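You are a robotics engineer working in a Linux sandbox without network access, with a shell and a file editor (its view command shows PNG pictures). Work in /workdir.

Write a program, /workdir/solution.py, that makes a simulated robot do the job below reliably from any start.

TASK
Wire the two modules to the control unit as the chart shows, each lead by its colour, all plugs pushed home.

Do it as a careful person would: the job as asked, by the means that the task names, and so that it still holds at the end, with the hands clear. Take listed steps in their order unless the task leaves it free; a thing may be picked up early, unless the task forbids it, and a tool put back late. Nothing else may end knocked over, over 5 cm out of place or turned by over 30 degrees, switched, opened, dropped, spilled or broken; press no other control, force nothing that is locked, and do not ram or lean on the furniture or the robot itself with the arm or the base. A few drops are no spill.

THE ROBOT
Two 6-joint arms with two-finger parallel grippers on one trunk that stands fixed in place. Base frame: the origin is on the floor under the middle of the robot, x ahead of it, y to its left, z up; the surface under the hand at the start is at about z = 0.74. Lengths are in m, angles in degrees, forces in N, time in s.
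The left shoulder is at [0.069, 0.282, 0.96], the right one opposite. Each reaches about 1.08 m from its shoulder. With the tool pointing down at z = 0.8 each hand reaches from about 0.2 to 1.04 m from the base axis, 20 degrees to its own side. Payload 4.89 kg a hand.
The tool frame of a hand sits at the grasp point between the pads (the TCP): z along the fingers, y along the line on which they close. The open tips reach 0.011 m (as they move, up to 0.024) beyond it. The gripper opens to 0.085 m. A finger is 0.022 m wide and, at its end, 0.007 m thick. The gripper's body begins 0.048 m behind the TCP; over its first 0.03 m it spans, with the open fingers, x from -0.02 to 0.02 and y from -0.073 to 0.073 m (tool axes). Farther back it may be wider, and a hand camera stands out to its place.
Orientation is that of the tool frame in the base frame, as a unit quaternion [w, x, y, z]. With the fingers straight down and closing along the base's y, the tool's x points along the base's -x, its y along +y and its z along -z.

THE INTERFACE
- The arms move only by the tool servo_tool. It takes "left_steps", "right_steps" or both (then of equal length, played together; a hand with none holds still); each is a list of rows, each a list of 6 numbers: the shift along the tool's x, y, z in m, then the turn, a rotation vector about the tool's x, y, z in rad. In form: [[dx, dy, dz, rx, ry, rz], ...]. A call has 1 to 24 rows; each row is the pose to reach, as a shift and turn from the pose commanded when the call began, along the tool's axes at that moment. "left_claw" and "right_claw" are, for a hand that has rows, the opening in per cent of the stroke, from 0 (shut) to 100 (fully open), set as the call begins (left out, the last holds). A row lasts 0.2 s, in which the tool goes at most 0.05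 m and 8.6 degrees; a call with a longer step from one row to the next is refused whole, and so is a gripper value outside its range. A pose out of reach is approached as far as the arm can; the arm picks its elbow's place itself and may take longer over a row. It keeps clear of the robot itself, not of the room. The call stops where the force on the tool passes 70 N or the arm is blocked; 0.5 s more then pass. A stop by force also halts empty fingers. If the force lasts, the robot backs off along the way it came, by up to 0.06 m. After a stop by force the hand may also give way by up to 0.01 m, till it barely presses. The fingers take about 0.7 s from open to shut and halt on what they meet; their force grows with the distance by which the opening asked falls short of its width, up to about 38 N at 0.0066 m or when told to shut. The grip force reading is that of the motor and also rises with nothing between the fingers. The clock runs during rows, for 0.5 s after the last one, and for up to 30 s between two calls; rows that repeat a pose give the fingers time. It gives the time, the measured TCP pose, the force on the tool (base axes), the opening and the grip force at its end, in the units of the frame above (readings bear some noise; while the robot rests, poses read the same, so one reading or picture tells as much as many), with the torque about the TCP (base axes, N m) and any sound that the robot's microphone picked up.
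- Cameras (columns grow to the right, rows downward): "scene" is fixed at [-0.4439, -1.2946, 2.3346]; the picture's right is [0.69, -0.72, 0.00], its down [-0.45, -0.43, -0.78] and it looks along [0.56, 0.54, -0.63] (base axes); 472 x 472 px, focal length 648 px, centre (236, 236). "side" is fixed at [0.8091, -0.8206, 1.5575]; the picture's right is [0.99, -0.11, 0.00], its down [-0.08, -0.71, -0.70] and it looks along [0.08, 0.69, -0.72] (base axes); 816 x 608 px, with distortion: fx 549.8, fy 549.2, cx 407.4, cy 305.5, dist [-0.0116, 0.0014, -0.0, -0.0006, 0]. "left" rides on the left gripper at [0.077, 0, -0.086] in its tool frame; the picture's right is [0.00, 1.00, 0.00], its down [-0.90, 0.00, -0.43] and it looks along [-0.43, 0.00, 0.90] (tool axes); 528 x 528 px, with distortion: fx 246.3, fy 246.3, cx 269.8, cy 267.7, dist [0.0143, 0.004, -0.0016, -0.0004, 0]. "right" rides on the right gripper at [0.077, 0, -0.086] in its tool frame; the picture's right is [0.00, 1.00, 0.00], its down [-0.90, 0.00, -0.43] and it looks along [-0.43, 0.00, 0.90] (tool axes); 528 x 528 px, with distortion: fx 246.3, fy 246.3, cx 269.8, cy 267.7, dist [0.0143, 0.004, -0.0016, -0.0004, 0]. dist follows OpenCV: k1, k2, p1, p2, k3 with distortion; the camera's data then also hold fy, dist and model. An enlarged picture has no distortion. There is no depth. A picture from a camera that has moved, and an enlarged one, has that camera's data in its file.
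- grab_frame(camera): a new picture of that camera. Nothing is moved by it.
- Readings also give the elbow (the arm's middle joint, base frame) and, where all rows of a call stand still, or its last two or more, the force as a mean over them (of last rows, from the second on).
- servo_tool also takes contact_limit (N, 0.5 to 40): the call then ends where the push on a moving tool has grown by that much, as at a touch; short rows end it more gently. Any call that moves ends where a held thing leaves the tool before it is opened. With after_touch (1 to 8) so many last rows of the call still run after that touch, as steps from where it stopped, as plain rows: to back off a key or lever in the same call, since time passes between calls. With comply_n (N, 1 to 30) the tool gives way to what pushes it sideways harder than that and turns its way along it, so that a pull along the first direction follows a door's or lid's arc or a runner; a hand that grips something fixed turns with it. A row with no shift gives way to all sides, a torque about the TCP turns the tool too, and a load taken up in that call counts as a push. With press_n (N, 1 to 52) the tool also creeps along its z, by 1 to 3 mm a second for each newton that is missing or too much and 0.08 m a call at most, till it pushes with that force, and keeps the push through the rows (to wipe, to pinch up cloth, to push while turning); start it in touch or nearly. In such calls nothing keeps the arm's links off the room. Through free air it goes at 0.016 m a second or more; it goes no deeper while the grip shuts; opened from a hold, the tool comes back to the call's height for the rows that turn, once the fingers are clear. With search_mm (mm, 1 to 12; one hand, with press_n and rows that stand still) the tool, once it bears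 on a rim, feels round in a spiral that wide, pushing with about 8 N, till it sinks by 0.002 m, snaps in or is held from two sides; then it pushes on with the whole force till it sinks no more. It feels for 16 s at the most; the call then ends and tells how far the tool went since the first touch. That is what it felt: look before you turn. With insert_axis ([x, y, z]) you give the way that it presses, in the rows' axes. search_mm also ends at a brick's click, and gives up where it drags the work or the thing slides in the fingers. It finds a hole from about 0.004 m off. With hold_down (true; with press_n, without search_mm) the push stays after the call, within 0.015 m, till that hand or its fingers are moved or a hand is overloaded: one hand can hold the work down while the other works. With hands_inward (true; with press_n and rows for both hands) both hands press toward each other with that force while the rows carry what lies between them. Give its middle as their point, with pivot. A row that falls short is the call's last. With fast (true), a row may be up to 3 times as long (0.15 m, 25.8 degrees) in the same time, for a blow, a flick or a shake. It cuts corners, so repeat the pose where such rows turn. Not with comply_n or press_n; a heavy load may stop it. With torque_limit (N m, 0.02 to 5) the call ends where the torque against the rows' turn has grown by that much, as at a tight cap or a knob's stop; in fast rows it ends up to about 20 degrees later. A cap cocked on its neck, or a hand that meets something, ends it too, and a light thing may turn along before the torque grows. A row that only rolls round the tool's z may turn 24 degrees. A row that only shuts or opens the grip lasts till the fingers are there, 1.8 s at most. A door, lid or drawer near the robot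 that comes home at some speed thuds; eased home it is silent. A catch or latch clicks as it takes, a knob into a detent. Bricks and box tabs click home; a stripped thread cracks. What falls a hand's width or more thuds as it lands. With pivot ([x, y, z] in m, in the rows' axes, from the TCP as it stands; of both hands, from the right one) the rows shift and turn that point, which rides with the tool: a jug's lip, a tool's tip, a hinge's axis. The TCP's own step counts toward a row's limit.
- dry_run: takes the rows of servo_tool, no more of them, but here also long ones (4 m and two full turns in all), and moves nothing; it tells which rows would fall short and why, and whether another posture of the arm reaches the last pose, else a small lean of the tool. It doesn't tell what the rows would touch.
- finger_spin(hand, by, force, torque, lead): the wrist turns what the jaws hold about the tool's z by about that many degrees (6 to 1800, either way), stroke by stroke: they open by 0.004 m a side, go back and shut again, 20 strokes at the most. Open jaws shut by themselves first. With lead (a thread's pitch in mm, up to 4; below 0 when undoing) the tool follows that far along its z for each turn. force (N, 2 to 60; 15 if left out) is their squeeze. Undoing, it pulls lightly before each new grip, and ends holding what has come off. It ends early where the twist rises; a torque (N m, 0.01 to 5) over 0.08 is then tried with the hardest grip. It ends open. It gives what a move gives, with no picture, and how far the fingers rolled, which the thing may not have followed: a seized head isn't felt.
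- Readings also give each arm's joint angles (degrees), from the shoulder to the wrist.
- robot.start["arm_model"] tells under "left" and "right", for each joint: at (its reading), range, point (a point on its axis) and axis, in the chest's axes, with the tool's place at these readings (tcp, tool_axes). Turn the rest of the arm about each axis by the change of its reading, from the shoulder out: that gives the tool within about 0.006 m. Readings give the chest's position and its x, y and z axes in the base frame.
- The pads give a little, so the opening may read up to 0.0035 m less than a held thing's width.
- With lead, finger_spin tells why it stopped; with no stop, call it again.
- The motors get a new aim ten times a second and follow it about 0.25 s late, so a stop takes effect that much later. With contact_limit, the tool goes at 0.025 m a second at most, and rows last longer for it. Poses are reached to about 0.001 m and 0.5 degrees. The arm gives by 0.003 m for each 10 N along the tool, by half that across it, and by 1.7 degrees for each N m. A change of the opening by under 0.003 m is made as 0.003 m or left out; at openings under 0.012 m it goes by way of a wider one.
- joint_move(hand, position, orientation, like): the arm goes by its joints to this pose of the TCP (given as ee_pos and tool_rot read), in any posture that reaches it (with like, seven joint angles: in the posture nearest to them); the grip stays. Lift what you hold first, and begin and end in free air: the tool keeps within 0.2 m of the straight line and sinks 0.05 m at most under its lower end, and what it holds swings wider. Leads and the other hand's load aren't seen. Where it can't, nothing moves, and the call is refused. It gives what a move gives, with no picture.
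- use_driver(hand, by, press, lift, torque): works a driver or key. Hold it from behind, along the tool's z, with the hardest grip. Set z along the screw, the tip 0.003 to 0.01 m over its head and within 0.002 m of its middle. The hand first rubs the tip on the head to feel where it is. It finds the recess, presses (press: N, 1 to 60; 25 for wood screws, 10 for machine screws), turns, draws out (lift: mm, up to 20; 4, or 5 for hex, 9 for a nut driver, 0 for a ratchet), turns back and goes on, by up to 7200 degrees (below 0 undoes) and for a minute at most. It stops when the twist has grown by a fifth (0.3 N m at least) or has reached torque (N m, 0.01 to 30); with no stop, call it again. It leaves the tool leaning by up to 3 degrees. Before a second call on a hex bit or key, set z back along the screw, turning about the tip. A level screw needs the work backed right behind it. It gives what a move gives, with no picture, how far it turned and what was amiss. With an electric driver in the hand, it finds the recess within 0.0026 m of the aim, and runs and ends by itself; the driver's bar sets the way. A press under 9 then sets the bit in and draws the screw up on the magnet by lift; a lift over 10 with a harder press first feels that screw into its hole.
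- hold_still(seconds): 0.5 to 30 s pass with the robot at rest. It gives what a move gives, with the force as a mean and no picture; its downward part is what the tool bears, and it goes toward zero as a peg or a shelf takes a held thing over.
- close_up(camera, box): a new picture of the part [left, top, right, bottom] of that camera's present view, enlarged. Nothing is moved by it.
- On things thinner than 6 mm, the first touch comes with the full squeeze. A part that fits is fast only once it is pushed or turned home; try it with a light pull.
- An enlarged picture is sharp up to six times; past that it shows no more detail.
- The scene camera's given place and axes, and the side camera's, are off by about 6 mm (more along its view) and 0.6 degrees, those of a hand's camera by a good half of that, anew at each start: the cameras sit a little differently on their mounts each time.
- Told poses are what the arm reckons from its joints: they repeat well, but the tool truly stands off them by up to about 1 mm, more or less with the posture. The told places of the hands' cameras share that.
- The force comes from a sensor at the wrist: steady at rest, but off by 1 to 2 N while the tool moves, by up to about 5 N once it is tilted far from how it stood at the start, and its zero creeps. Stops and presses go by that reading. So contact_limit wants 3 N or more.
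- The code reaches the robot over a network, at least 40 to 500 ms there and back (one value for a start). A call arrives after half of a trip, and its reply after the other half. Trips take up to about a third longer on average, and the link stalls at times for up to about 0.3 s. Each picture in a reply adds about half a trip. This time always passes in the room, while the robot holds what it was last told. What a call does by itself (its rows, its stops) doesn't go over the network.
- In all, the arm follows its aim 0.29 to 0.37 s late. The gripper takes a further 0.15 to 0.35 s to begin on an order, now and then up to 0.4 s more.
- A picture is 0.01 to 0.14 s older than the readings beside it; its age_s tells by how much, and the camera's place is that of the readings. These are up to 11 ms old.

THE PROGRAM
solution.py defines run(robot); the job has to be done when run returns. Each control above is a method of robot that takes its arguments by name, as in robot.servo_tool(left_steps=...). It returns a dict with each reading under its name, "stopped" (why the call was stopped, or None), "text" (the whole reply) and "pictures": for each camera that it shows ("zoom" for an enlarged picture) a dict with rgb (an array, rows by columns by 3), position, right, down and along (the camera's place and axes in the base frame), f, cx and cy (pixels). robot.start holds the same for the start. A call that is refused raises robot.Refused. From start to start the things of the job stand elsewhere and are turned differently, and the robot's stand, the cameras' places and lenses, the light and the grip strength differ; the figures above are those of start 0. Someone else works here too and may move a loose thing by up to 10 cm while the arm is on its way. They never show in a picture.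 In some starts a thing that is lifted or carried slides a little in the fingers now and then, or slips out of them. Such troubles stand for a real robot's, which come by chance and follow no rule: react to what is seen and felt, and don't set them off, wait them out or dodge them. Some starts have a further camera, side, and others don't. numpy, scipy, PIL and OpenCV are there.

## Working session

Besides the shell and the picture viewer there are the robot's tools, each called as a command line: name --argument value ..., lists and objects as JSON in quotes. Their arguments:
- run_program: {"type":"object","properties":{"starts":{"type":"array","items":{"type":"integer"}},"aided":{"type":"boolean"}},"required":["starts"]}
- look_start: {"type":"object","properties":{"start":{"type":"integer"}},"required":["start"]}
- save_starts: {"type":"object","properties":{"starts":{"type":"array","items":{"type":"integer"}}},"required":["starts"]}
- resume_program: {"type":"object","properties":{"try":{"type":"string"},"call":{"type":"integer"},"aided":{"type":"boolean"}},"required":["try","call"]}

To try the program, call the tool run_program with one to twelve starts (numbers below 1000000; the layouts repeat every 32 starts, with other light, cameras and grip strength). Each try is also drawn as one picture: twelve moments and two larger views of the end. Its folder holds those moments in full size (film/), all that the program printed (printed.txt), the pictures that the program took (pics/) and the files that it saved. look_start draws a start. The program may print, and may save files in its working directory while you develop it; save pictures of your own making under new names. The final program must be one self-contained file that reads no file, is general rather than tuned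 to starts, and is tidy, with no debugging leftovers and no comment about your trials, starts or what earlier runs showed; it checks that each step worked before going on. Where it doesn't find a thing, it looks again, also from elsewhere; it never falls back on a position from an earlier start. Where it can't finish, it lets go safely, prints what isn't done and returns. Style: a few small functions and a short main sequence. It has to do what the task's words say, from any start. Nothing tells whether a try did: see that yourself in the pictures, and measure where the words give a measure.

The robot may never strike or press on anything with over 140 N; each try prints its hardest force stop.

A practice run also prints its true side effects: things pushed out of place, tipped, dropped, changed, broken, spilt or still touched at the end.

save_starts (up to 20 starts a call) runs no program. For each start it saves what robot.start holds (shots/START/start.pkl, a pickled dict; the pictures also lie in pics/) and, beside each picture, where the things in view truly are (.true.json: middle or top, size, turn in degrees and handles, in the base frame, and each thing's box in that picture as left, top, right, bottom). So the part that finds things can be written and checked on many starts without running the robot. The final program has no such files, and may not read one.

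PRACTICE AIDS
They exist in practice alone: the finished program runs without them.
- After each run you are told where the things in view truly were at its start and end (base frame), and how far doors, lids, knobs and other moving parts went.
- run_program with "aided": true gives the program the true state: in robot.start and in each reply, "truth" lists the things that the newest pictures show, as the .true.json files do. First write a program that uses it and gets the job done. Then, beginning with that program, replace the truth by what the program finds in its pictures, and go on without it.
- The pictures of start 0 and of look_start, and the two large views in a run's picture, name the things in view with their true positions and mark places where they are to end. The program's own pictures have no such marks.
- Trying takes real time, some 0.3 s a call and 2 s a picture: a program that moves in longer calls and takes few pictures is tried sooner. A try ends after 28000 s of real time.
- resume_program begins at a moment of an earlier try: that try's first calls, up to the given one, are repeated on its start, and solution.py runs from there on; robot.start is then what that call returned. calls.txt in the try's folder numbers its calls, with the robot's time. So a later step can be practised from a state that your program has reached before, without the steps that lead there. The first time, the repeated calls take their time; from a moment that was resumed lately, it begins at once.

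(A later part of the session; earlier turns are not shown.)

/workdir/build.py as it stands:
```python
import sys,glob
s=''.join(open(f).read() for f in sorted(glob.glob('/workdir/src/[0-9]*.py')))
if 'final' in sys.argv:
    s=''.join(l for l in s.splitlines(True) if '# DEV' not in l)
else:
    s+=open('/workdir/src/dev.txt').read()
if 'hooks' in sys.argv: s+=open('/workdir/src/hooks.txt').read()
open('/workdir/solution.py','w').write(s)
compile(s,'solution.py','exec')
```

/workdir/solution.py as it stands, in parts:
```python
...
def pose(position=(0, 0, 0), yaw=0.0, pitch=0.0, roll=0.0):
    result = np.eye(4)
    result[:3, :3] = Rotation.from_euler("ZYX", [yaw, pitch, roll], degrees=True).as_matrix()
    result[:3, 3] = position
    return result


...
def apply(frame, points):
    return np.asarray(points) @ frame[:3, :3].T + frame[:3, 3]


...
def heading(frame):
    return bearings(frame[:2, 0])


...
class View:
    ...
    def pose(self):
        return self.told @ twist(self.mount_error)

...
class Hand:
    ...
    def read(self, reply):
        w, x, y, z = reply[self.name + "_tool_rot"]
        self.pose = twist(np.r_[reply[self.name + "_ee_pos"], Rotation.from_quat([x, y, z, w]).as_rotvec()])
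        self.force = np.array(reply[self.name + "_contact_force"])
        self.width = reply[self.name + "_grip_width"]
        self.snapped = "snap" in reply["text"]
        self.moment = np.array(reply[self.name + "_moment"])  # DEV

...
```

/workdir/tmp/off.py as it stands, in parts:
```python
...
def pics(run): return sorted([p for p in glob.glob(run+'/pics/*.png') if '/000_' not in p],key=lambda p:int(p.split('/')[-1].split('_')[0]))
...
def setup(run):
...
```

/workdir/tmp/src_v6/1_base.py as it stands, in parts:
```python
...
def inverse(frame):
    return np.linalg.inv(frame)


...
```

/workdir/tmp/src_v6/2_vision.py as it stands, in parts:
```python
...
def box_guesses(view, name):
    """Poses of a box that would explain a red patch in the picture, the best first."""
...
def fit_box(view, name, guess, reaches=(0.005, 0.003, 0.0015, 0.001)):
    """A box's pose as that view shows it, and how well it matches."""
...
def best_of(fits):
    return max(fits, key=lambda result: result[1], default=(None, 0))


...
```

```bash
cd /workdir && cat > tmp/slide.py <<'EOF'
import sys,re,glob;sys.path.insert(0,'/workdir')
from solution import *
rows=[]
for run in sorted(glob.glob('runs/01[3-9]_*')+glob.glob('runs/02*')):
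    try: log=open(run+'/log.txt').read()
    except: continue
    c=re.search(r'calibrated .*?\{(.*?)\}',log)
    if not c: continue
    start={n:[float(x) for x in re.split(r'[ |]',v)] for n,v in re.findall(r'(\w+): \[(.*?)\]',c.group(1))}
    for n in start:
        T=np.eye(4)
        for v in re.findall(r'box %s \[(.*?)\]'%n,log):
            v=[float(x) for x in re.split(r'[ |]',v)]; T=T@pose((v[0]/1000,v[1]/1000,0),v[3])
        d=apply(T,[0.1,0,0])-[0.1,0,0]
        rows.append((round(1000*np.linalg.norm(d)),round(heading(T)),run[5:],n,start[n][0]))
print(len(rows)); [print(r) for r in sorted(rows)[::-1][:10]]; print([r for r in sorted(rows,key=lambda r:-abs(r[1]))[:6]])
print('faces',sorted(set(round(r[4]) for r in rows))[:12], np.percentile([r[0] for r in rows],[50,75,90,97]))
EOF
python3 tmp/slide.py
```

```text
168
(5526, 87, '014_start74', 'unit', 837.5)
(878, -1, '017_start20', 'unit', 856.0)
(860, 12, '014_start73', 'unit', 861.7)
(22, 1, '018_start104', 'unit', 847.3)
(9, -1, '015_start79', 'unit', 847.0)
(9, -2, '019_start110', 'unit', 822.4)
(8, 1, '017_start52', 'unit', 857.5)
(7, 3, '015_start71', 'unit', 861.9)
(7, 2, '014_start70', 'A', 845.1)
(7, 0, '019_start109', 'B', 857.0)
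[(5526, 87, '014_start74', 'unit', 837.5), (860, 12, '014_start73', 'unit', 861.7), (7, 3, '015_start71', 'unit', 861.9), (6, 3, '017_start52', 'B', 862.3), (7, 2, '014_start70', 'A', 845.1), (9, -2, '019_start110', 'unit', 822.4)]
faces [818, 819, 822, 824, 825, 826, 827, 828, 833, 834, 835, 836] [1.   2.   3.   8.99]
```

```bash
cd /workdir && grep -hE "  box \w+ \[-?[0-9]{3,}" runs/01[3-9]_*/log.txt | head; cat > tmp/slide.py <<'EOF'
import sys;sys.path.insert(0,'/workdir/tmp')
from off import *
import re,warnings,io,contextlib; warnings.simplefilter('ignore')
from multiprocessing import Pool
def one(run):
  with contextlib.redirect_stdout(io.StringIO()):
    b,view=setup(run); log=open(run+'/log.txt').read(); rows=[]
    order=dict(zip(sorted(int(f[-7:-4]) for f in glob.glob(run+'/calls/*.jpg')),[int(p.split('/')[-1].split('_')[0]) for p in pics(run)]))
    for name in b.boxes:
        for n in re.findall(r'#(\d+)   box %s '%name,log)[::-1][:3]:
            if int(n) not in order: continue
            v=view(order[int(n)]); f=best_of(fit_box(v,name,g) for g in box_guesses(v,name)[:3])
            if f[1]>0.35:
                T=inverse(b.boxes[name])@f[0]; d=apply(T,[0.1,0,0])-[0.1,0,0]
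                rows.append((round(1000*np.linalg.norm(d[:2])),round(heading(T)),run[5:],name,round(1000*b.boxes[name][0,3]))); break
    return rows
if __name__=='__main__':
    rows=sum(Pool(2).map(one,sorted(sum([glob.glob(a) for a in sys.argv[1:]],[]))),[])
    print(len(rows)); print(sorted(rows)[::-1][:10]); print([r for r in sorted(rows,key=lambda r:-abs(r[1]))[:6]])
    print(np.percentile([r[0] for r in rows],[50,75,90,97]))
EOF
python3 tmp/slide.py 'runs/01[5789]_*'
```

```text
132
[(34, -5, '019_start106', 'unit', 839), (22, 2, '018_start104', 'unit', 847), (14, -2, '017_start20', 'unit', 856), (9, 0, '015_start72', 'unit', 847), (9, -1, '019_start110', 'unit', 822), (9, -1, '015_start79', 'unit', 847), (7, 3, '015_start71', 'unit', 862), (7, 2, '017_start52', 'unit', 858), (6, 3, '017_start52', 'B', 862), (6, 0, '019_start109', 'B', 857)]
[(34, -5, '019_start106', 'unit', 839), (7, 3, '015_start71', 'unit', 862), (6, 3, '017_start52', 'B', 862), (14, -2, '017_start20', 'unit', 856), (7, 2, '017_start52', 'unit', 858), (22, 2, '018_start104', 'unit', 847)]
[1.   1.25 3.   9.  ]
```

```bash
cd /workdir && python3 build.py final && cp solution.py tmp/final_v7.py && rm -rf tmp/src_v7 && cp -r src tmp/src_v7 && wc -l solution.py && awk 'length>120' solution.py | wc -l; grep -nE "DEV|note\(|keep\(|truth|open\(" solution.py; python3 -m pyflakes solution.py 2>&1 | head; diff tmp/final_v6.py solution.py
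```

```text
1544 solution.py
0
python3.13: No module named pyflakes
831,834c831,835
<     lowest = 0.0015 if yaw % 180 == 0 else 0.013 - FINGER_HALF_WIDTH * np.sin(lean)
<     height = lowest - BODY[2] + FINGER_TIP * np.cos(lean) + FINGER_HALF_WIDTH * np.sin(lean)
<     back = -0.002 if yaw % 180 == 0 else 0
<     return tool_down((back, 0, 0), yaw, tilt) @ pose((0, 0, -height / np.cos(lean)))
---
>     if yaw % 180:  # the tips' edge passes over the nose and the boot, and ends level with the body's top
>         slide = max(FINGER_HALF_WIDTH - 0.003 / np.sin(lean), 0)
>         return tool_down(yaw=yaw, tilt=tilt) @ pose((slide, 0, -FINGER_TIP - 0.005 / np.cos(lean)))
>     height = 0.0015 - BODY[2] + FINGER_TIP * np.cos(lean) + FINGER_HALF_WIDTH * np.sin(lean)
>     return tool_down((-0.002, 0, 0), yaw, tilt) @ pose((0, 0, -height / np.cos(lean)))
865c866,867
<         styles += [(180, 15), (180, 0), (0, -10), (180, 28), (0, -25), (90, 15), (-90, 15), (90, 30), (-90, 30)]
---
>         styles += [(180, 15), (180, 0), (0, -10), (180, 28), (0, -25)]
>         styles += [(yaw, tilt) for tilt in (15, 28, 38) for yaw in (90, -90)]
891,897c893,900
<     plug, share = best_of(
<         fit_plug(view, end.colour, pose((*guess[:2, 3], BENCH + body[2]), heading(guess)), LYING, body)
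<         for body in (BODY, ON_ITS_SIDE))
<     if share < 0.85:
<         plug, share = best_of([(plug, share + 0.05)] + [
<             fit_plug(view, end.colour, raised(guess, up) @ pose(roll=roll), ANYHOW)
<             for up, roll in ((0, 0), (0.003, 30), (0.003, 60))])
---
>     flat = [fit_plug(view, end.colour, pose((*guess[:2, 3], BENCH + body[2]), heading(guess)), LYING, body)
>             for body in (BODY, ON_ITS_SIDE)]
>     fits = [(plug, share + 0.05) for plug, share in flat]
>     for enough, yaws, pitches in ((0.9, [0], [0]), (0.6, (-30, 0, 30), (0, 20))):  # rolled, or held up by its lead
>         if best_of(fits)[1] < enough:
>             fits += [fit_plug(view, end.colour, raised(guess, 0.003 * any(turn)) @ pose((0, 0, 0), *turn), ANYHOW)
>                      for turn in product(yaws, pitches, (0, 30, 60))]
>     plug, share = best_of(fits)
985c988,989
<         hand.go(hand.aimed_at(apply(levelled(end.pose), (-0.06, 0, 0)), 0.28, 0, -15), STROKE)
---
>         above = [hand.aimed_at(apply(levelled(end.pose), (-0.06, 0, 0)), 0.28, 0, tilt) for tilt in (-15, 0, 15)]
>         hand.go(next(filter(hand.reaches, above), above[-1]), STROKE)
1014c1018,1019
<     floor = BENCH + 0.001 + CABLE * (view.shows_lead(beside).sum() > 2)
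---
>     by_its_sides = abs(tool[:3, 1] @ plug[:3, 1]) > 0.5
>     floor = BENCH + 0.001 + CABLE * (by_its_sides and view.shows_lead(beside).sum() > 2)
1064c1069,1074
<     carry(end, placed(plug, (*plug[:2, 3], height)), placed(goal, (*goal[:2, 3], height)), raised(goal, 0.01))
---
>     carry(end, placed(plug, (*plug[:2, 3], height)), placed(goal, (*goal[:2, 3], height)))
>     try:
>         carry(end, raised(goal, 0.01))
>     except Caught:  # on something that the lead has drawn along
>         goal = pose((-0.045 if goal[0, 3] > bench.edge + 0.09 else 0.045, 0, 0)) @ goal
>         carry(end, raised(goal, 0.035), raised(goal, 0.01))
1156d1165
<     x, inward = bench.face(y - 0.1, y + 0.1) - 0.11, np.sign(end.other.pose[1, 3] - y)
1165a1175,1176
>     aside = end.side * max(end.side * y, end.side * end.other.pose[1, 3] + 0.15 + depth)
>     x = bench.face(aside - 0.1, aside + 0.1) - 0.13
1167c1178
<              (x, y, BENCH + 0.07 + depth), (x, y + inward * depth, BENCH + 0.06)]
---
>              (x, aside, BENCH + 0.07 + depth), (x, aside - end.side * depth, BENCH + 0.06)]
1172c1183
<     end.pose, end.seen = pose((x, y, BENCH)), False
---
>     end.pose, end.seen = pose((x, aside, BENCH)), False
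1361c1372,1373
<         plug, share = best_of(fit_plug(view, end.colour, seat @ pose((x, 0, 0)), SEATED) for x in (0, -0.005))
---
>         plug, share = best_of(fit_plug(view, end.colour, seat @ pose((x, 0, 0)), SEATED, body)
>                               for x in (0, -0.005) for body in (BODY, ON_ITS_SIDE))
```

run_program --starts '[128,129,114,115,116,118,120,123,28,29,30,31]'

```text
start 128: the program ran to its end; ended at 829 s after 414 calls; force stops 0; side effects: none; picture: runs/020_start128/film.png
truly, at the start (base frame, m): red lead middle [0.912, 0.479, 0.744]; red plug middle [0.811, 0.463, 0.748], turned 119.0 degrees; red plug middle [0.846, 0.402, 0.748], turned 119.0 degrees; blue lead middle [0.81, 0.064, 0.743]; blue plug middle [0.79, 0.349, 0.748], turned 2.0 degrees; blue plug middle [0.847, -0.22, 0.748], turned -170.0 degrees; black lead middle [0.97, -0.521, 0.744]; black plug middle [0.917, -0.434, 0.748], turned 52.0 degrees; black plug middle [0.873, -0.489, 0.748], turned 52.0 degrees; blue lead middle [0.71, 0.032, 0.743]; blue plug middle [0.751, 0.316, 0.748], turned -10.0 degrees; blue plug middle [0.671, -0.252, 0.748], turned 172.0 degrees; orange lead middle [0.794, -0.091, 0.743]; orange plug middle [0.761, 0.191, 0.748], turned 3.0 degrees; orange plug middle [0.84, -0.372, 0.748], turned -170.0 degrees; first string module middle [0.925, 0.222, 0.786], turned -88.0 degrees
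truly, at the end (base frame, m): red lead middle [0.745, 0.112, 0.767]; red plug middle [0.856, 0.05, 0.783], turned -91.0 degrees; red plug middle [0.811, 0.195, 0.783], turned -87.0 degrees; blue lead middle [0.724, 0.038, 0.759]; blue plug middle [0.811, 0.24, 0.783], turned -88.0 degrees; blue plug middle [0.856, -0.15, 0.783], turned -91.0 degrees; black lead middle [0.783, -0.168, 0.771]; black plug middle [0.855, -0.285, 0.783], turned -91.0 degrees; black plug middle [0.855, -0.051, 0.783], turned -89.0 degrees; blue lead middle [0.699, 0.131, 0.759]; blue plug middle [0.81, 0.285, 0.783], turned -88.0 degrees; blue plug middle [0.857, 0.0, 0.783], turned -90.0 degrees; orange lead middle [0.725, -0.05, 0.759]; orange plug middle [0.812, 0.15, 0.783], turned -88.0 degrees; orange plug middle [0.855, -0.24, 0.783], turned -90.0 degrees

start 129: the program ran to its end; ended at 709 s after 363 calls; force stops 0; side effects: none; picture: runs/020_start129/film.png
truly, at the start (base frame, m): red lead middle [0.925, 0.476, 0.744]; red plug middle [0.826, 0.5, 0.748], turned 97.0 degrees; red plug middle [0.834, 0.43, 0.748], turned 97.0 degrees; blue lead middle [0.784, 0.145, 0.743]; blue plug middle [0.77, 0.431, 0.748], turned 3.0 degrees; blue plug middle [0.795, -0.142, 0.748], turned -177.0 degrees; black lead middle [0.948, -0.358, 0.744]; black plug middle [0.846, -0.368, 0.748], turned 116.0 degrees; black plug middle [0.877, -0.431, 0.748], turned 116.0 degrees; blue lead middle [0.698, 0.163, 0.744]; blue plug middle [0.712, 0.449, 0.748], turned -3.0 degrees; blue plug middle [0.697, -0.123, 0.748], turned -177.0 degrees; orange lead middle [0.697, -0.003, 0.743]; orange plug middle [0.744, 0.278, 0.748], turned -9.0 degrees; orange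 plug middle [0.653, -0.284, 0.748], turned 171.0 degrees
truly, at the end (base frame, m): red lead middle [0.755, 0.164, 0.767]; red plug middle [0.855, 0.1, 0.783], turned -90.0 degrees; red plug middle [0.834, 0.236, 0.783], turned -91.0 degrees; blue lead middle [0.722, 0.091, 0.756]; blue plug middle [0.836, 0.281, 0.783], turned -91.0 degrees; blue plug middle [0.839, -0.094, 0.783], turned -91.0 degrees; black lead middle [0.772, -0.113, 0.771]; black plug middle [0.837, -0.229, 0.783], turned -91.0 degrees; black plug middle [0.855, -0.001, 0.783], turned -89.0 degrees; blue lead middle [0.712, 0.187, 0.759]; blue plug middle [0.838, 0.326, 0.783], turned -91.0 degrees; blue plug middle [0.857, 0.05, 0.783], turned -90.0 degrees; orange lead middle [0.722, 0.003, 0.76]; orange plug middle [0.833, 0.191, 0.783], turned -91.0 degrees; orange plug middle [0.837, -0.184, 0.783], turned -90.0 degrees

start 114: the program ran to its end; ended at 973 s after 421 calls; force stops 0; side effects: none; picture: runs/020_start114/film.png
truly, at the start (base frame, m): red lead middle [0.989, 0.464, 0.744]; red plug middle [0.891, 0.437, 0.748], turned 125.0 degrees; red plug middle [0.932, 0.38, 0.748], turned 125.0 degrees; blue lead middle [0.83, 0.104, 0.743]; blue plug middle [0.799, 0.387, 0.748], turned 0.0 degrees; blue plug middle [0.838, -0.177, 0.748], turned 172.0 degrees; black lead middle [0.977, -0.482, 0.744]; black plug middle [0.896, -0.42, 0.748], turned 73.0 degrees; black plug middle [0.875, -0.487, 0.748], turned 73.0 degrees; blue lead middle [0.804, 0.02, 0.744]; blue plug middle [0.846, 0.303, 0.748], turned -13.0 degrees; blue plug middle [0.795, -0.265, 0.748], turned -179.0 degrees; orange lead middle [0.731, 0.035, 0.743]; orange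 plug middle [0.732, 0.32, 0.748], turned 0.0 degrees; orange plug middle [0.731, -0.249, 0.748], turned 180.0 degrees
truly, at the end (base frame, m): red lead middle [0.766, 0.122, 0.767]; red plug middle [0.855, 0.05, 0.783], turned -90.0 degrees; red plug middle [0.855, 0.194, 0.783], turned -88.0 degrees; blue lead middle [0.733, 0.121, 0.757]; blue plug middle [0.857, 0.285, 0.783], turned -91.0 degrees; blue plug middle [0.857, -0.001, 0.783], turned -89.0 degrees; black lead middle [0.766, -0.155, 0.77]; black plug middle [0.829, -0.27, 0.783], turned -95.0 degrees; black plug middle [0.856, -0.051, 0.783], turned -89.0 degrees; blue lead middle [0.731, 0.059, 0.758]; blue plug middle [0.856, 0.239, 0.783], turned -89.0 degrees; blue plug middle [0.836, -0.135, 0.783], turned -94.0 degrees; orange lead middle [0.728, -0.033, 0.761]; orange plug middle [0.855, 0.15, 0.783], turned -90.0 degrees; orange plug middle [0.831, -0.226, 0.783], turned -92.0 degrees

start 115: the program ran to its end; ended at 723 s after 401 calls; force stops 0; side effects: none; picture: runs/020_start115/film.png
truly, at the start (base frame, m): red lead middle [0.912, 0.456, 0.744]; red plug middle [0.813, 0.476, 0.748], turned 98.0 degrees; red plug middle [0.823, 0.407, 0.748], turned 98.0 degrees; blue lead middle [0.77, 0.119, 0.743]; blue plug middle [0.719, 0.4, 0.748], turned 15.0 degrees; blue plug middle [0.815, -0.164, 0.748], turned -170.0 degrees; black lead middle [0.858, -0.383, 0.744]; black plug middle [0.756, -0.391, 0.748], turned 115.0 degrees; black plug middle [0.785, -0.455, 0.748], turned 115.0 degrees; blue lead middle [0.656, 0.046, 0.743]; blue plug middle [0.646, 0.333, 0.748], turned 2.0 degrees; blue plug middle [0.666, -0.24, 0.748], turned -178.0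 degrees; orange lead middle [0.756, 0.023, 0.743]; orange plug middle [0.727, 0.306, 0.748], turned 5.0 degrees; orange plug middle [0.785, -0.26, 0.748], turned -174.0 degrees
truly, at the end (base frame, m): red lead middle [0.752, 0.117, 0.766]; red plug middle [0.845, 0.046, 0.782], turned -91.0 degrees; red plug middle [0.838, 0.191, 0.783], turned -89.0 degrees; blue lead middle [0.732, 0.04, 0.758]; blue plug middle [0.84, 0.236, 0.783], turned -89.0 degrees; blue plug middle [0.849, -0.151, 0.783], turned -93.0 degrees; black lead middle [0.771, -0.169, 0.77]; black plug middle [0.841, -0.286, 0.783], turned -94.0 degrees; black plug middle [0.848, -0.055, 0.783], turned -87.0 degrees; blue lead middle [0.71, 0.135, 0.759]; blue plug middle [0.84, 0.281, 0.783], turned -90.0 degrees; blue plug middle [0.849, -0.005, 0.783], turned -88.0 degrees; orange lead middle [0.73, -0.045, 0.76]; orange plug middle [0.838, 0.147, 0.783], turned -90.0 degrees; orange plug middle [0.843, -0.241, 0.783], turned -93.0 degrees
the fingers didn't close squarely on the red plug for A +

start 116: the program ran to its end; ended at 888 s after 480 calls; force stops 0; side effects: none; picture: runs/020_start116/film.png
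truly, at the start (base frame, m): red lead middle [0.944, 0.48, 0.744]; red plug middle [0.847, 0.451, 0.748], turned 127.0 degrees; red plug middle [0.888, 0.395, 0.748], turned 127.0 degrees; blue lead middle [0.759, 0.095, 0.743]; blue plug middle [0.739, 0.381, 0.748], turned 4.0 degrees; blue plug middle [0.778, -0.191, 0.748], turned -176.0 degrees; black lead middle [0.963, -0.368, 0.744]; black plug middle [0.861, -0.374, 0.748], turned 114.0 degrees; black plug middle [0.889, -0.438, 0.748], turned 114.0 degrees; blue lead middle [0.817, 0.007, 0.743]; blue plug middle [0.817, 0.293, 0.748], turned 0.0 degrees; blue plug middle [0.818, -0.28, 0.748], turned -180.0 degrees; orange lead middle [0.704, 0.051, 0.743]; orange plug middle [0.689, 0.335, 0.748], turned 3.0 degrees; orange plug middle [0.721, -0.234, 0.748], turned -177.0 degrees; first string module middle [0.954, 0.222, 0.786], turned -89.0 degrees
truly, at the end (base frame, m): red lead middle [0.75, 0.121, 0.767]; red plug middle [0.84, 0.05, 0.783], turned -88.0 degrees; red plug middle [0.838, 0.197, 0.782], turned -87.0 degrees; blue lead middle [0.707, 0.14, 0.757]; blue plug middle [0.839, 0.288, 0.783], turned -89.0 degrees; blue plug middle [0.845, 0.0, 0.783], turned -87.0 degrees; black lead middle [0.805, -0.169, 0.774]; black plug middle [0.84, -0.279, 0.783], turned -96.0 degrees; black plug middle [0.845, -0.051, 0.783], turned -83.0 degrees; blue lead middle [0.735, 0.045, 0.758]; blue plug middle [0.84, 0.242, 0.783], turned -89.0 degrees; blue plug middle [0.855, -0.145, 0.783], turned -95.0 degrees; orange lead middle [0.731, -0.037, 0.76]; orange plug middle [0.839, 0.153, 0.783], turned -89.0 degrees; orange plug middle [0.845, -0.235, 0.783], turned -96.0 degrees
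the right hand was caught on its way
the right hand was caught on its way

start 118: the program ran to its end; ended at 826 s after 395 calls; force stops 0; side effects: none; picture: runs/020_start118/film.png
truly, at the start (base frame, m): red lead middle [1.01, 0.381, 0.744]; red plug middle [0.909, 0.395, 0.748], turned 102.0 degrees; red plug middle [0.923, 0.327, 0.748], turned 102.0 degrees; blue lead middle [0.812, -0.045, 0.743]; blue plug middle [0.828, 0.241, 0.748], turned -4.0 degrees; blue plug middle [0.793, -0.331, 0.748], turned 176.0 degrees; black lead middle [1.028, -0.519, 0.744]; black plug middle [0.926, -0.51, 0.748], turned 106.0 degrees; black plug middle [0.945, -0.578, 0.748], turned 106.0 degrees; blue lead middle [0.657, -0.135, 0.743]; blue plug middle [0.631, 0.15, 0.748], turned 5.0 degrees; blue plug middle [0.683, -0.42, 0.748], turned -175.0 degrees; orange lead middle [0.766, -0.15, 0.743]; orange plug middle [0.763, 0.135, 0.748], turned 1.0 degrees; orange plug middle [0.772, -0.434, 0.748], turned -179.0 degrees; first string module middle [0.966, 0.114, 0.786], turned -87.0 degrees
truly, at the end (base frame, m): red lead middle [0.764, 0.016, 0.765]; red plug middle [0.855, -0.05, 0.783], turned -91.0 degrees; red plug middle [0.852, 0.086, 0.783], turned -86.0 degrees; blue lead middle [0.729, -0.055, 0.758]; blue plug middle [0.852, 0.131, 0.783], turned -87.0 degrees; blue plug middle [0.848, -0.232, 0.783], turned -94.0 degrees; black lead middle [0.768, -0.254, 0.769]; black plug middle [0.837, -0.366, 0.783], turned -95.0 degrees; black plug middle [0.855, -0.15, 0.783], turned -89.0 degrees; blue lead middle [0.717, 0.033, 0.758]; blue plug middle [0.849, 0.176, 0.783], turned -87.0 degrees; blue plug middle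 [0.857, -0.1, 0.783], turned -90.0 degrees; orange lead middle [0.73, -0.138, 0.758]; orange plug middle [0.854, 0.041, 0.783], turned -87.0 degrees; orange plug middle [0.84, -0.322, 0.783], turned -94.0 degrees

start 120: the program ran to its end; ended at 708 s after 387 calls; force stops 0; side effects: none; picture: runs/020_start120/film.png
truly, at the start (base frame, m): red lead middle [0.905, 0.318, 0.744]; red plug middle [0.815, 0.364, 0.748], turned 83.0 degrees; red plug middle [0.806, 0.295, 0.748], turned 83.0 degrees; blue lead middle [0.794, -0.092, 0.743]; blue plug middle [0.796, 0.195, 0.748], turned -1.0 degrees; blue plug middle [0.791, -0.378, 0.748], turned 179.0 degrees; black lead middle [1.02, -0.524, 0.744]; black plug middle [0.919, -0.51, 0.748], turned 102.0 degrees; black plug middle [0.934, -0.579, 0.748], turned 102.0 degrees; blue lead middle [0.702, -0.103, 0.743]; blue plug middle [0.711, 0.184, 0.748], turned -2.0 degrees; blue plug middle [0.694, -0.389, 0.748], turned 178.0 degrees; orange lead middle [0.751, -0.185, 0.743]; orange plug middle [0.758, 0.1, 0.748], turned -1.0 degrees; orange plug middle [0.746, -0.47, 0.748], turned 179.0 degrees
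truly, at the end (base frame, m): red lead middle [0.766, 0.022, 0.767]; red plug middle [0.855, -0.05, 0.783], turned -90.0 degrees; red plug middle [0.855, 0.095, 0.783], turned -89.0 degrees; blue lead middle [0.745, -0.057, 0.758]; blue plug middle [0.856, 0.14, 0.783], turned -90.0 degrees; blue plug middle [0.856, -0.25, 0.783], turned -91.0 degrees; black lead middle [0.782, -0.267, 0.77]; black plug middle [0.854, -0.384, 0.783], turned -93.0 degrees; black plug middle [0.855, -0.151, 0.783], turned -88.0 degrees; blue lead middle [0.722, 0.041, 0.759]; blue plug middle [0.856, 0.185, 0.783], turned -90.0 degrees; blue plug middle [0.857, -0.1, 0.783], turned -90.0 degrees; orange lead middle [0.744, -0.146, 0.76]; orange plug middle [0.854, 0.049, 0.783], turned -88.0 degrees; orange plug middle [0.854, -0.34, 0.783], turned -90.0 degrees

start 123: the program ran to its end; ended at 724 s after 378 calls; force stops 0; side effects: none; picture: runs/020_start123/film.png
truly, at the start (base frame, m): red lead middle [0.923, 0.437, 0.744]; red plug middle [0.822, 0.425, 0.748], turned 116.0 degrees; red plug middle [0.853, 0.363, 0.748], turned 116.0 degrees; blue lead middle [0.784, 0.053, 0.743]; blue plug middle [0.773, 0.339, 0.748], turned 2.0 degrees; blue plug middle [0.793, -0.234, 0.748], turned -178.0 degrees; black lead middle [0.923, -0.467, 0.744]; black plug middle [0.848, -0.398, 0.748], turned 67.0 degrees; black plug middle [0.821, -0.462, 0.748], turned 67.0 degrees; blue lead middle [0.71, 0.137, 0.743]; blue plug middle [0.758, 0.419, 0.748], turned -10.0 degrees; blue plug middle [0.664, -0.146, 0.748], turned 171.0 degrees; orange lead middle [0.724, -0.029, 0.743]; orange plug middle [0.739, 0.255, 0.748], turned -3.0 degrees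; orange plug middle [0.712, -0.313, 0.748], turned 177.0 degrees; first string module middle [0.955, 0.223, 0.786], turned -92.0 degrees
truly, at the end (base frame, m): red lead middle [0.759, 0.124, 0.766]; red plug middle [0.855, 0.05, 0.783], turned -92.0 degrees; red plug middle [0.839, 0.203, 0.783], turned -89.0 degrees; blue lead middle [0.715, 0.057, 0.757]; blue plug middle [0.843, 0.248, 0.783], turned -91.0 degrees; blue plug middle [0.809, -0.138, 0.783], turned -91.0 degrees; black lead middle [0.757, -0.154, 0.771]; black plug middle [0.806, -0.273, 0.783], turned -92.0 degrees; black plug middle [0.855, -0.051, 0.783], turned -89.0 degrees; blue lead middle [0.717, 0.146, 0.759]; blue plug middle [0.844, 0.293, 0.783], turned -92.0 degrees; blue plug middle [0.857, 0.0, 0.783], turned -90.0 degrees; orange lead middle [0.714, -0.03, 0.76]; orange plug middle [0.839, 0.159, 0.783], turned -91.0 degrees; orange plug middle [0.807, -0.229, 0.783], turned -91.0 degrees

start 28: the program ran to its end; ended at 709 s after 379 calls; force stops 0; side effects: none; picture: runs/020_start28/film.png
truly, at the start (base frame, m): red lead middle [0.948, 0.469, 0.744]; red plug middle [0.85, 0.441, 0.748], turned 126.0 degrees; red plug middle [0.891, 0.385, 0.748], turned 126.0 degrees; blue lead middle [0.81, 0.155, 0.743]; blue plug middle [0.796, 0.441, 0.748], turned 3.0 degrees; blue plug middle [0.822, -0.131, 0.748], turned -177.0 degrees; black lead middle [1.038, -0.412, 0.744]; black plug middle [0.943, -0.374, 0.748], turned 88.0 degrees; black plug middle [0.941, -0.444, 0.748], turned 88.0 degrees; blue lead middle [0.688, 0.091, 0.743]; blue plug middle [0.696, 0.378, 0.748], turned -1.0 degrees; blue plug middle [0.681, -0.195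, 0.748], turned 179.0 degrees; orange lead middle [0.766, 0.077, 0.743]; orange plug middle [0.732, 0.36, 0.748], turned 7.0 degrees; orange plug middle [0.801, -0.205, 0.748], turned -173.0 degrees
truly, at the end (base frame, m): red lead middle [0.756, 0.121, 0.767]; red plug middle [0.856, 0.05, 0.783], turned -91.0 degrees; red plug middle [0.833, 0.2, 0.783], turned -91.0 degrees; blue lead middle [0.74, 0.041, 0.757]; blue plug middle [0.837, 0.245, 0.783], turned -92.0 degrees; blue plug middle [0.856, -0.15, 0.783], turned -90.0 degrees; black lead middle [0.782, -0.168, 0.77]; black plug middle [0.854, -0.285, 0.783], turned -92.0 degrees; black plug middle [0.855, -0.051, 0.783], turned -87.0 degrees; blue lead middle [0.714, 0.143, 0.759]; blue plug middle [0.838, 0.29, 0.783], turned -92.0 degrees; blue plug middle [0.857, 0.0, 0.783], turned -90.0 degrees; orange lead middle [0.737, -0.042, 0.761]; orange plug middle [0.832, 0.155, 0.783], turned -92.0 degrees; orange plug middle [0.855, -0.24, 0.783], turned -90.0 degrees

start 29: the program ran to its end; ended at 825 s after 441 calls; force stops 0; side effects: none; picture: runs/020_start29/film.png
truly, at the start (base frame, m): red lead middle [0.968, 0.462, 0.744]; red plug middle [0.87, 0.488, 0.748], turned 95.0 degrees; blue lead middle [0.765, 0.083, 0.744]; blue plug middle [0.745, 0.364, 0.748], turned -2.0 degrees; blue plug middle [0.786, -0.198, 0.748], turned 173.0 degrees; black lead middle [0.896, -0.363, 0.744]; black plug middle [0.798, -0.391, 0.748], turned 126.0 degrees; black plug middle [0.839, -0.447, 0.748], turned 126.0 degrees; blue lead middle [0.691, 0.122, 0.743]; blue plug middle [0.675, 0.408, 0.748], turned 3.0 degrees; blue plug middle [0.708, -0.164, 0.748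], turned -177.0 degrees; orange lead middle [0.747, -0.04, 0.743]; orange plug middle [0.729, 0.243, 0.748], turned 12.0 degrees; orange plug middle [0.785, -0.32, 0.748], turned -164.0 degrees
truly, at the end (base frame, m): red lead middle [0.749, 0.105, 0.765]; red plug middle [0.848, 0.042, 0.783], turned -88.0 degrees; red plug middle [0.828, 0.181, 0.783], turned -86.0 degrees; blue lead middle [0.712, 0.027, 0.757]; blue plug middle [0.827, 0.226, 0.783], turned -86.0 degrees; blue plug middle [0.821, -0.157, 0.783], turned -87.0 degrees; black lead middle [0.797, -0.187, 0.774]; black plug middle [0.829, -0.292, 0.783], turned -87.0 degrees; black plug middle [0.852, -0.059, 0.783], turned -85.0 degrees; blue lead middle [0.702, 0.123, 0.759]; blue plug middle [0.825, 0.271, 0.783], turned -86.0 degrees; blue plug middle [0.851, -0.008, 0.783], turned -88.0 degrees; orange lead middle [0.719, -0.059, 0.758]; orange plug middle [0.831, 0.136, 0.783], turned -86.0 degrees; orange plug middle [0.825, -0.247, 0.783], turned -86.0 degrees

start 30: the program ran to its end; ended at 875 s after 465 calls; force stops 0; side effects: none; picture: runs/020_start30/film.png
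truly, at the start (base frame, m): red lead middle [0.983, 0.462, 0.744]; red plug middle [0.883, 0.445, 0.748], turned 119.0 degrees; red plug middle [0.918, 0.384, 0.748], turned 119.0 degrees; blue lead middle [0.799, 0.116, 0.743]; blue plug middle [0.777, 0.402, 0.748], turned 4.0 degrees; blue plug middle [0.82, -0.17, 0.748], turned -176.0 degrees; black lead middle [0.901, -0.352, 0.744]; black plug middle [0.799, -0.357, 0.748], turned 113.0 degrees; black plug middle [0.826, -0.421, 0.748], turned 113.0 degrees; blue lead middle [0.661, -0.018, 0.743]; blue plug middle [0.678, 0.268, 0.748], turned -3.0 degrees; blue plug middle [0.644, -0.304, 0.748], turned 177.0 degrees; orange lead middle [0.733, -0.121, 0.743]; orange plug middle [0.73, 0.164, 0.748], turned 1.0 degrees; orange plug middle [0.737, -0.406, 0.748], turned -179.0 degrees; first string module middle [0.914, 0.208, 0.786], turned -92.0 degrees
truly, at the end (base frame, m): red lead middle [0.74, 0.113, 0.768]; red plug middle [0.855, 0.05, 0.783], turned -91.0 degrees; red plug middle [0.798, 0.189, 0.783], turned -91.0 degrees; blue lead middle [0.705, 0.042, 0.758]; blue plug middle [0.802, 0.234, 0.783], turned -91.0 degrees; blue plug middle [0.836, -0.143, 0.783], turned -88.0 degrees; black lead middle [0.803, -0.174, 0.774]; black plug middle [0.838, -0.278, 0.783], turned -90.0 degrees; black plug middle [0.855, -0.051, 0.783], turned -87.0 degrees; blue lead middle [0.695, 0.132, 0.759]; blue plug middle [0.803, 0.279, 0.783], turned -92.0 degrees; blue plug middle [0.857, 0.0, 0.783], turned -90.0 degrees; orange lead middle [0.708, -0.051, 0.758]; orange plug middle [0.797, 0.144, 0.783], turned -92.0 degrees; orange plug middle [0.837, -0.234, 0.783], turned -88.0 degrees
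no hand could get at the red plug for A +

start 31: the program ran to its end; ended at 1216 s after 608 calls; force stops 0; side effects: none; picture: runs/020_start31/film.png
truly, at the start (base frame, m): red lead middle [1.004, 0.441, 0.744]; red plug middle [0.903, 0.441, 0.748], turned 110.0 degrees; red plug middle [0.926, 0.375, 0.748], turned 110.0 degrees; blue lead middle [0.82, 0.124, 0.743]; blue plug middle [0.824, 0.41, 0.748], turned -1.0 degrees; blue plug middle [0.814, -0.163, 0.748], turned 179.0 degrees; black lead middle [0.907, -0.361, 0.744]; black plug middle [0.806, -0.374, 0.748], turned 117.0 degrees; black plug middle [0.838, -0.436, 0.748], turned 118.0 degrees; blue lead middle [0.706, 0.065, 0.743]; blue plug middle [0.744, 0.349, 0.748], turned -7.0 degrees; blue plug middle [0.65, -0.216, 0.748], turned 165.0 degrees; orange lead middle [0.706, -0.059, 0.743]; orange plug middle [0.756, 0.222, 0.748], turned -10.0 degrees; orange plug middle [0.659, -0.339, 0.748], turned 170.0 degrees; second string module middle [0.955, -0.228, 0.787], turned -93.0 degrees
truly, at the end (base frame, m): red lead middle [0.744, 0.122, 0.765]; red plug middle [0.832, 0.049, 0.783], turned -92.0 degrees; red plug middle [0.835, 0.194, 0.782], turned -86.0 degrees; blue lead middle [0.73, 0.042, 0.756]; blue plug middle [0.835, 0.24, 0.783], turned -88.0 degrees; blue plug middle [0.845, -0.151, 0.783], turned -94.0 degrees; black lead middle [0.784, -0.17, 0.768]; black plug middle [0.719, -0.207, 0.749], turned 68.0 degrees; black plug middle [0.829, -0.052, 0.783], turned -89.0 degrees; blue lead middle [0.698, 0.143, 0.758]; blue plug middle [0.834, 0.285, 0.783], turned -88.0 degrees; blue plug middle [0.833, -0.001, 0.783], turned -91.0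 degrees; orange lead middle [0.741, -0.061, 0.757]; orange plug middle [0.836, 0.15, 0.783], turned -87.0 degrees; orange plug middle [0.836, -0.242, 0.782], turned -92.0 degrees
the right hand was caught on its way
the right hand was caught on its way
the right hand was caught on its way
the right hand was caught on its way
the right hand was caught on its way
the right hand was caught on its way
the right hand was caught on its way
the right hand was caught on its way
the right hand was caught on its way
the right hand was caught on its way
the right hand was caught on its way
the right hand was caught on its way
the fingers didn't close squarely on the black plug for B -
the right hand was caught on its way
the right hand was caught on its way
Not done: the black plug for B - isn't home.
```

```bash
cd /workdir && cmp solution.py tmp/final_v7.py && echo same && wc -l solution.py src/* && ls runs | tail -20 && ls runs/020_start31 && cat runs/020_start31/printed.txt
```

```text
same
  1544 solution.py
   128 src/1_base.py
   335 src/2_vision.py
   368 src/3_robot.py
   744 src/4_job.py
    74 src/dev.txt
    33 src/hooks.txt
  3226 total
019_start110
019_start111
019_start112
019_start113
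019_start117
019_start119
019_start121
019_start122
020_start114
020_start115
020_start116
020_start118
020_start120
020_start123
020_start128
020_start129
020_start28
020_start29
020_start30
020_start31
calls.txt
film
film.png
pics
printed.txt
solution.py
the right hand was caught on its way
the right hand was caught on its way
the right hand was caught on its way
the right hand was caught on its way
the right hand was caught on its way
the right hand was caught on its way
the right hand was caught on its way
the right hand was caught on its way
the right hand was caught on its way
the right hand was caught on its way
the right hand was caught on its way
the right hand was caught on its way
the fingers didn't close squarely on the black plug for B -
the right hand was caught on its way
the right hand was caught on its way
Not done: the black plug for B - isn't home.
```

```bash
cd /workdir && cat src/1_base.py && cat tmp/charts.py && cat tmp/sheet.py && cat build.py
```

```text
"""Wires two battery modules to their control unit as the chart on the bench shows.

The hand cameras find the boxes by their socket labels and the plugs by their colour.
The long leads are first laid out of the way, then the leads are plugged in, one by one.
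"""
from itertools import product

import cv2
import numpy as np
from scipy.ndimage import map_coordinates
from scipy.optimize import least_squares, linear_sum_assignment
from scipy.spatial import KDTree
from scipy.spatial.transform import Rotation

LEFT, RIGHT = 1, -1

# The chart: each lead's colour and the sockets of its left and right end.
CHART = [("red", ("A", "+"), ("unit", "+")),
         ("black", ("unit", "-"), ("B", "-")),
         ("orange", ("A", "-"), ("B", "+")),
         ("blue", ("A", "OUT"), ("B", "IN")),
         ("blue", ("A", "IN"), ("unit", "LINK"))]
SHORT_LEADS = {"red": LEFT, "black": RIGHT}  # and the side of the boxes on which they are sought first

# A box's frame: the origin on the bench under the middle of its face, x into the box, y to the left.
BENCH = 0.74
MODULE = {"IN": (0.0683, "blue"), "OUT": (0.02277, "blue"), "+": (-0.02277, "red"), "-": (-0.0683, "black")}
UNIT = {"+": (0.0506, "red"), "LINK": (0.0, "blue"), "-": (-0.0506, "black")}
LABELS = {"A": MODULE, "unit": UNIT, "B": MODULE}
BOX_SIZE = {"A": (0.2, 0.203, 0.093), "unit": (0.2, 0.172, 0.093), "B": (0.2, 0.203, 0.093)}
SOCKET_HEIGHT = 0.0422
FRONT_LABEL = np.array([[0, 0, 0.057], [0, 0.01722, 0], [0, 0, 0.02783]])  # middle and half sides
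TOP_LABEL = np.array([[0.0212, 0, 0.093], [0, 0.01722, 0], [0.0152, 0, 0]])

# A plug's frame: the origin in the middle of its body, x along its nose.
BODY = np.array([0.015, 0.0085, 0.008])  # half sizes
ON_ITS_SIDE = BODY[[0, 2, 1]]
NARROW = 0.0163  # a grip under this width holds a plug on its side
ROUNDING = 0.0022
BOOT = np.array([[-0.015, 0.005], [-0.025, 0.0031]])  # place and radius of its two ends
NOSE = {"blue": 0.013, "red": 0.010, "orange": 0.010, "black": 0.010}
CABLE = 0.006
LENGTH = {"blue": 0.572, "orange": 0.572, "red": 0.35, "black": 0.35}  # from plug to plug

# The gripper.
FINGER_TIP, FINGER_HALF_WIDTH, STROKE = 0.0237, 0.011, 0.0853
PINCH = 0.022  # the opening round a cable
ROOM = 0.0125  # what a finger's middle keeps from the axis of a plug beside it
GUARD = 10  # the force at which a hand that carries a lead stops
TRAVEL_HEIGHT = BENCH + 0.165


class Retry(Exception):
    """A step didn't work and may be tried again."""


class Caught(Retry):
    """A hand met resistance on its way and has gone back."""


# ---------------------------------------------------------------- poses (4 x 4 matrices)

def pose(position=(0, 0, 0), yaw=0.0, pitch=0.0, roll=0.0):
    result = np.eye(4)
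    result[:3, :3] = Rotation.from_euler("ZYX", [yaw, pitch, roll], degrees=True).as_matrix()
    result[:3, 3] = position
    return result


def twist(vector):
    """The pose of a shift and a rotation vector."""
    result = pose(vector[:3])
    result[:3, :3] = Rotation.from_rotvec(vector[3:]).as_matrix()
    return result


def untwist(frame):
    return np.r_[frame[:3, 3], Rotation.from_matrix(frame[:3, :3]).as_rotvec()]


def inverse(frame):
    return np.linalg.inv(frame)


def apply(frame, points):
    return np.asarray(points) @ frame[:3, :3].T + frame[:3, 3]


def placed(frame, position):
    result = frame.copy()
    result[:3, 3] = position
    return result


def tool_down(position=(0, 0, 0), yaw=0.0, tilt=0.0):
    """A tool that points down and leans its fingers by tilt toward yaw, with its camera behind."""
    return pose(position, yaw, 180 - tilt)


def raised(frame, height):
    return pose((0, 0, height)) @ frame


def heading(frame):
    return bearings(frame[:2, 0])


def apart(a, b):
    """The level distance between two poses."""
    return np.linalg.norm(a[:2, 3] - b[:2, 3])


def unit(vectors):
    return vectors / np.linalg.norm(vectors, axis=-1, keepdims=True)


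def directions(degrees):
    return np.stack([np.cos(np.radians(degrees)), np.sin(np.radians(degrees))], -1)


def bearings(vectors):
    return np.degrees(np.arctan2(vectors[..., 1], vectors[..., 0]))


def grid(*axes):
    return np.array(list(product(*axes)), float)


import sys,glob,json,os,cv2,numpy as np
from PIL import Image
ims=[]
for run in sys.argv[1:]:
    best=None
    for f in [run+'/film/00_0s.png']:
        im=np.array(Image.open(f).convert('RGB')).astype(int)
        # the chart: the largest bright patch that holds blue, red and orange
        m=((im.min(-1)>0.8*np.percentile(im.min(-1),99.5))).astype(np.uint8)
        m=cv2.morphologyEx(m,cv2.MORPH_CLOSE,np.ones((5,5)))
        n,l,st,_=cv2.connectedComponentsWithStats(m)
        blue=(im[...,2]-im[...,0]>50)
        k=max(range(1,n),key=lambda k:(blue&(l==k)).sum())
        ys,xs=np.nonzero(blue&(l==k)); cx,cy=int(np.median(xs)),int(np.median(ys))
        ims.append(Image.fromarray(im.astype(np.uint8)).crop((cx-80,cy-80,cx+100,cy+70)).resize((468,390),Image.LANCZOS))
W=Image.new('RGB',(4*468,(len(ims)+3)//4*390))
for k,i in enumerate(ims): W.paste(i,(k%4*468,k//4*390))
W.save('/workdir/tmp/m.png')
# montage of a run's own pictures: run cols size lo hi
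import sys;sys.path.insert(0,'/workdir')
from montage import montage
import glob,cv2
run,cols,size,lo,hi=sys.argv[1],*map(int,sys.argv[2:6])
fs=sorted([f for f in glob.glob(run+'/pics/*.png') if lo<=int(f.split('/')[-1].split('_')[0])<=hi],key=lambda p:int(p.split('/')[-1].split('_')[0]))
if len(sys.argv)>6: fs=[f for f in fs if sys.argv[6] in f.split('/')[-1]]
ims=[]
for f in fs:
    im=cv2.resize(cv2.imread(f),(size,size),interpolation=cv2.INTER_AREA); cv2.putText(im,f.split('/')[-1][:-4],(5,16),0,0.55,(0,255,255),2); ims.append(im)
montage(ims,'/workdir/tmp/m.png',cols,size)
import sys,glob
s=''.join(open(f).read() for f in sorted(glob.glob('/workdir/src/[0-9]*.py')))
if 'final' in sys.argv:
    s=''.join(l for l in s.splitlines(True) if '# DEV' not in l)
else:
    s+=open('/workdir/src/dev.txt').read()
if 'hooks' in sys.argv: s+=open('/workdir/src/hooks.txt').read()
open('/workdir/solution.py','w').write(s)
compile(s,'solution.py','exec')
```

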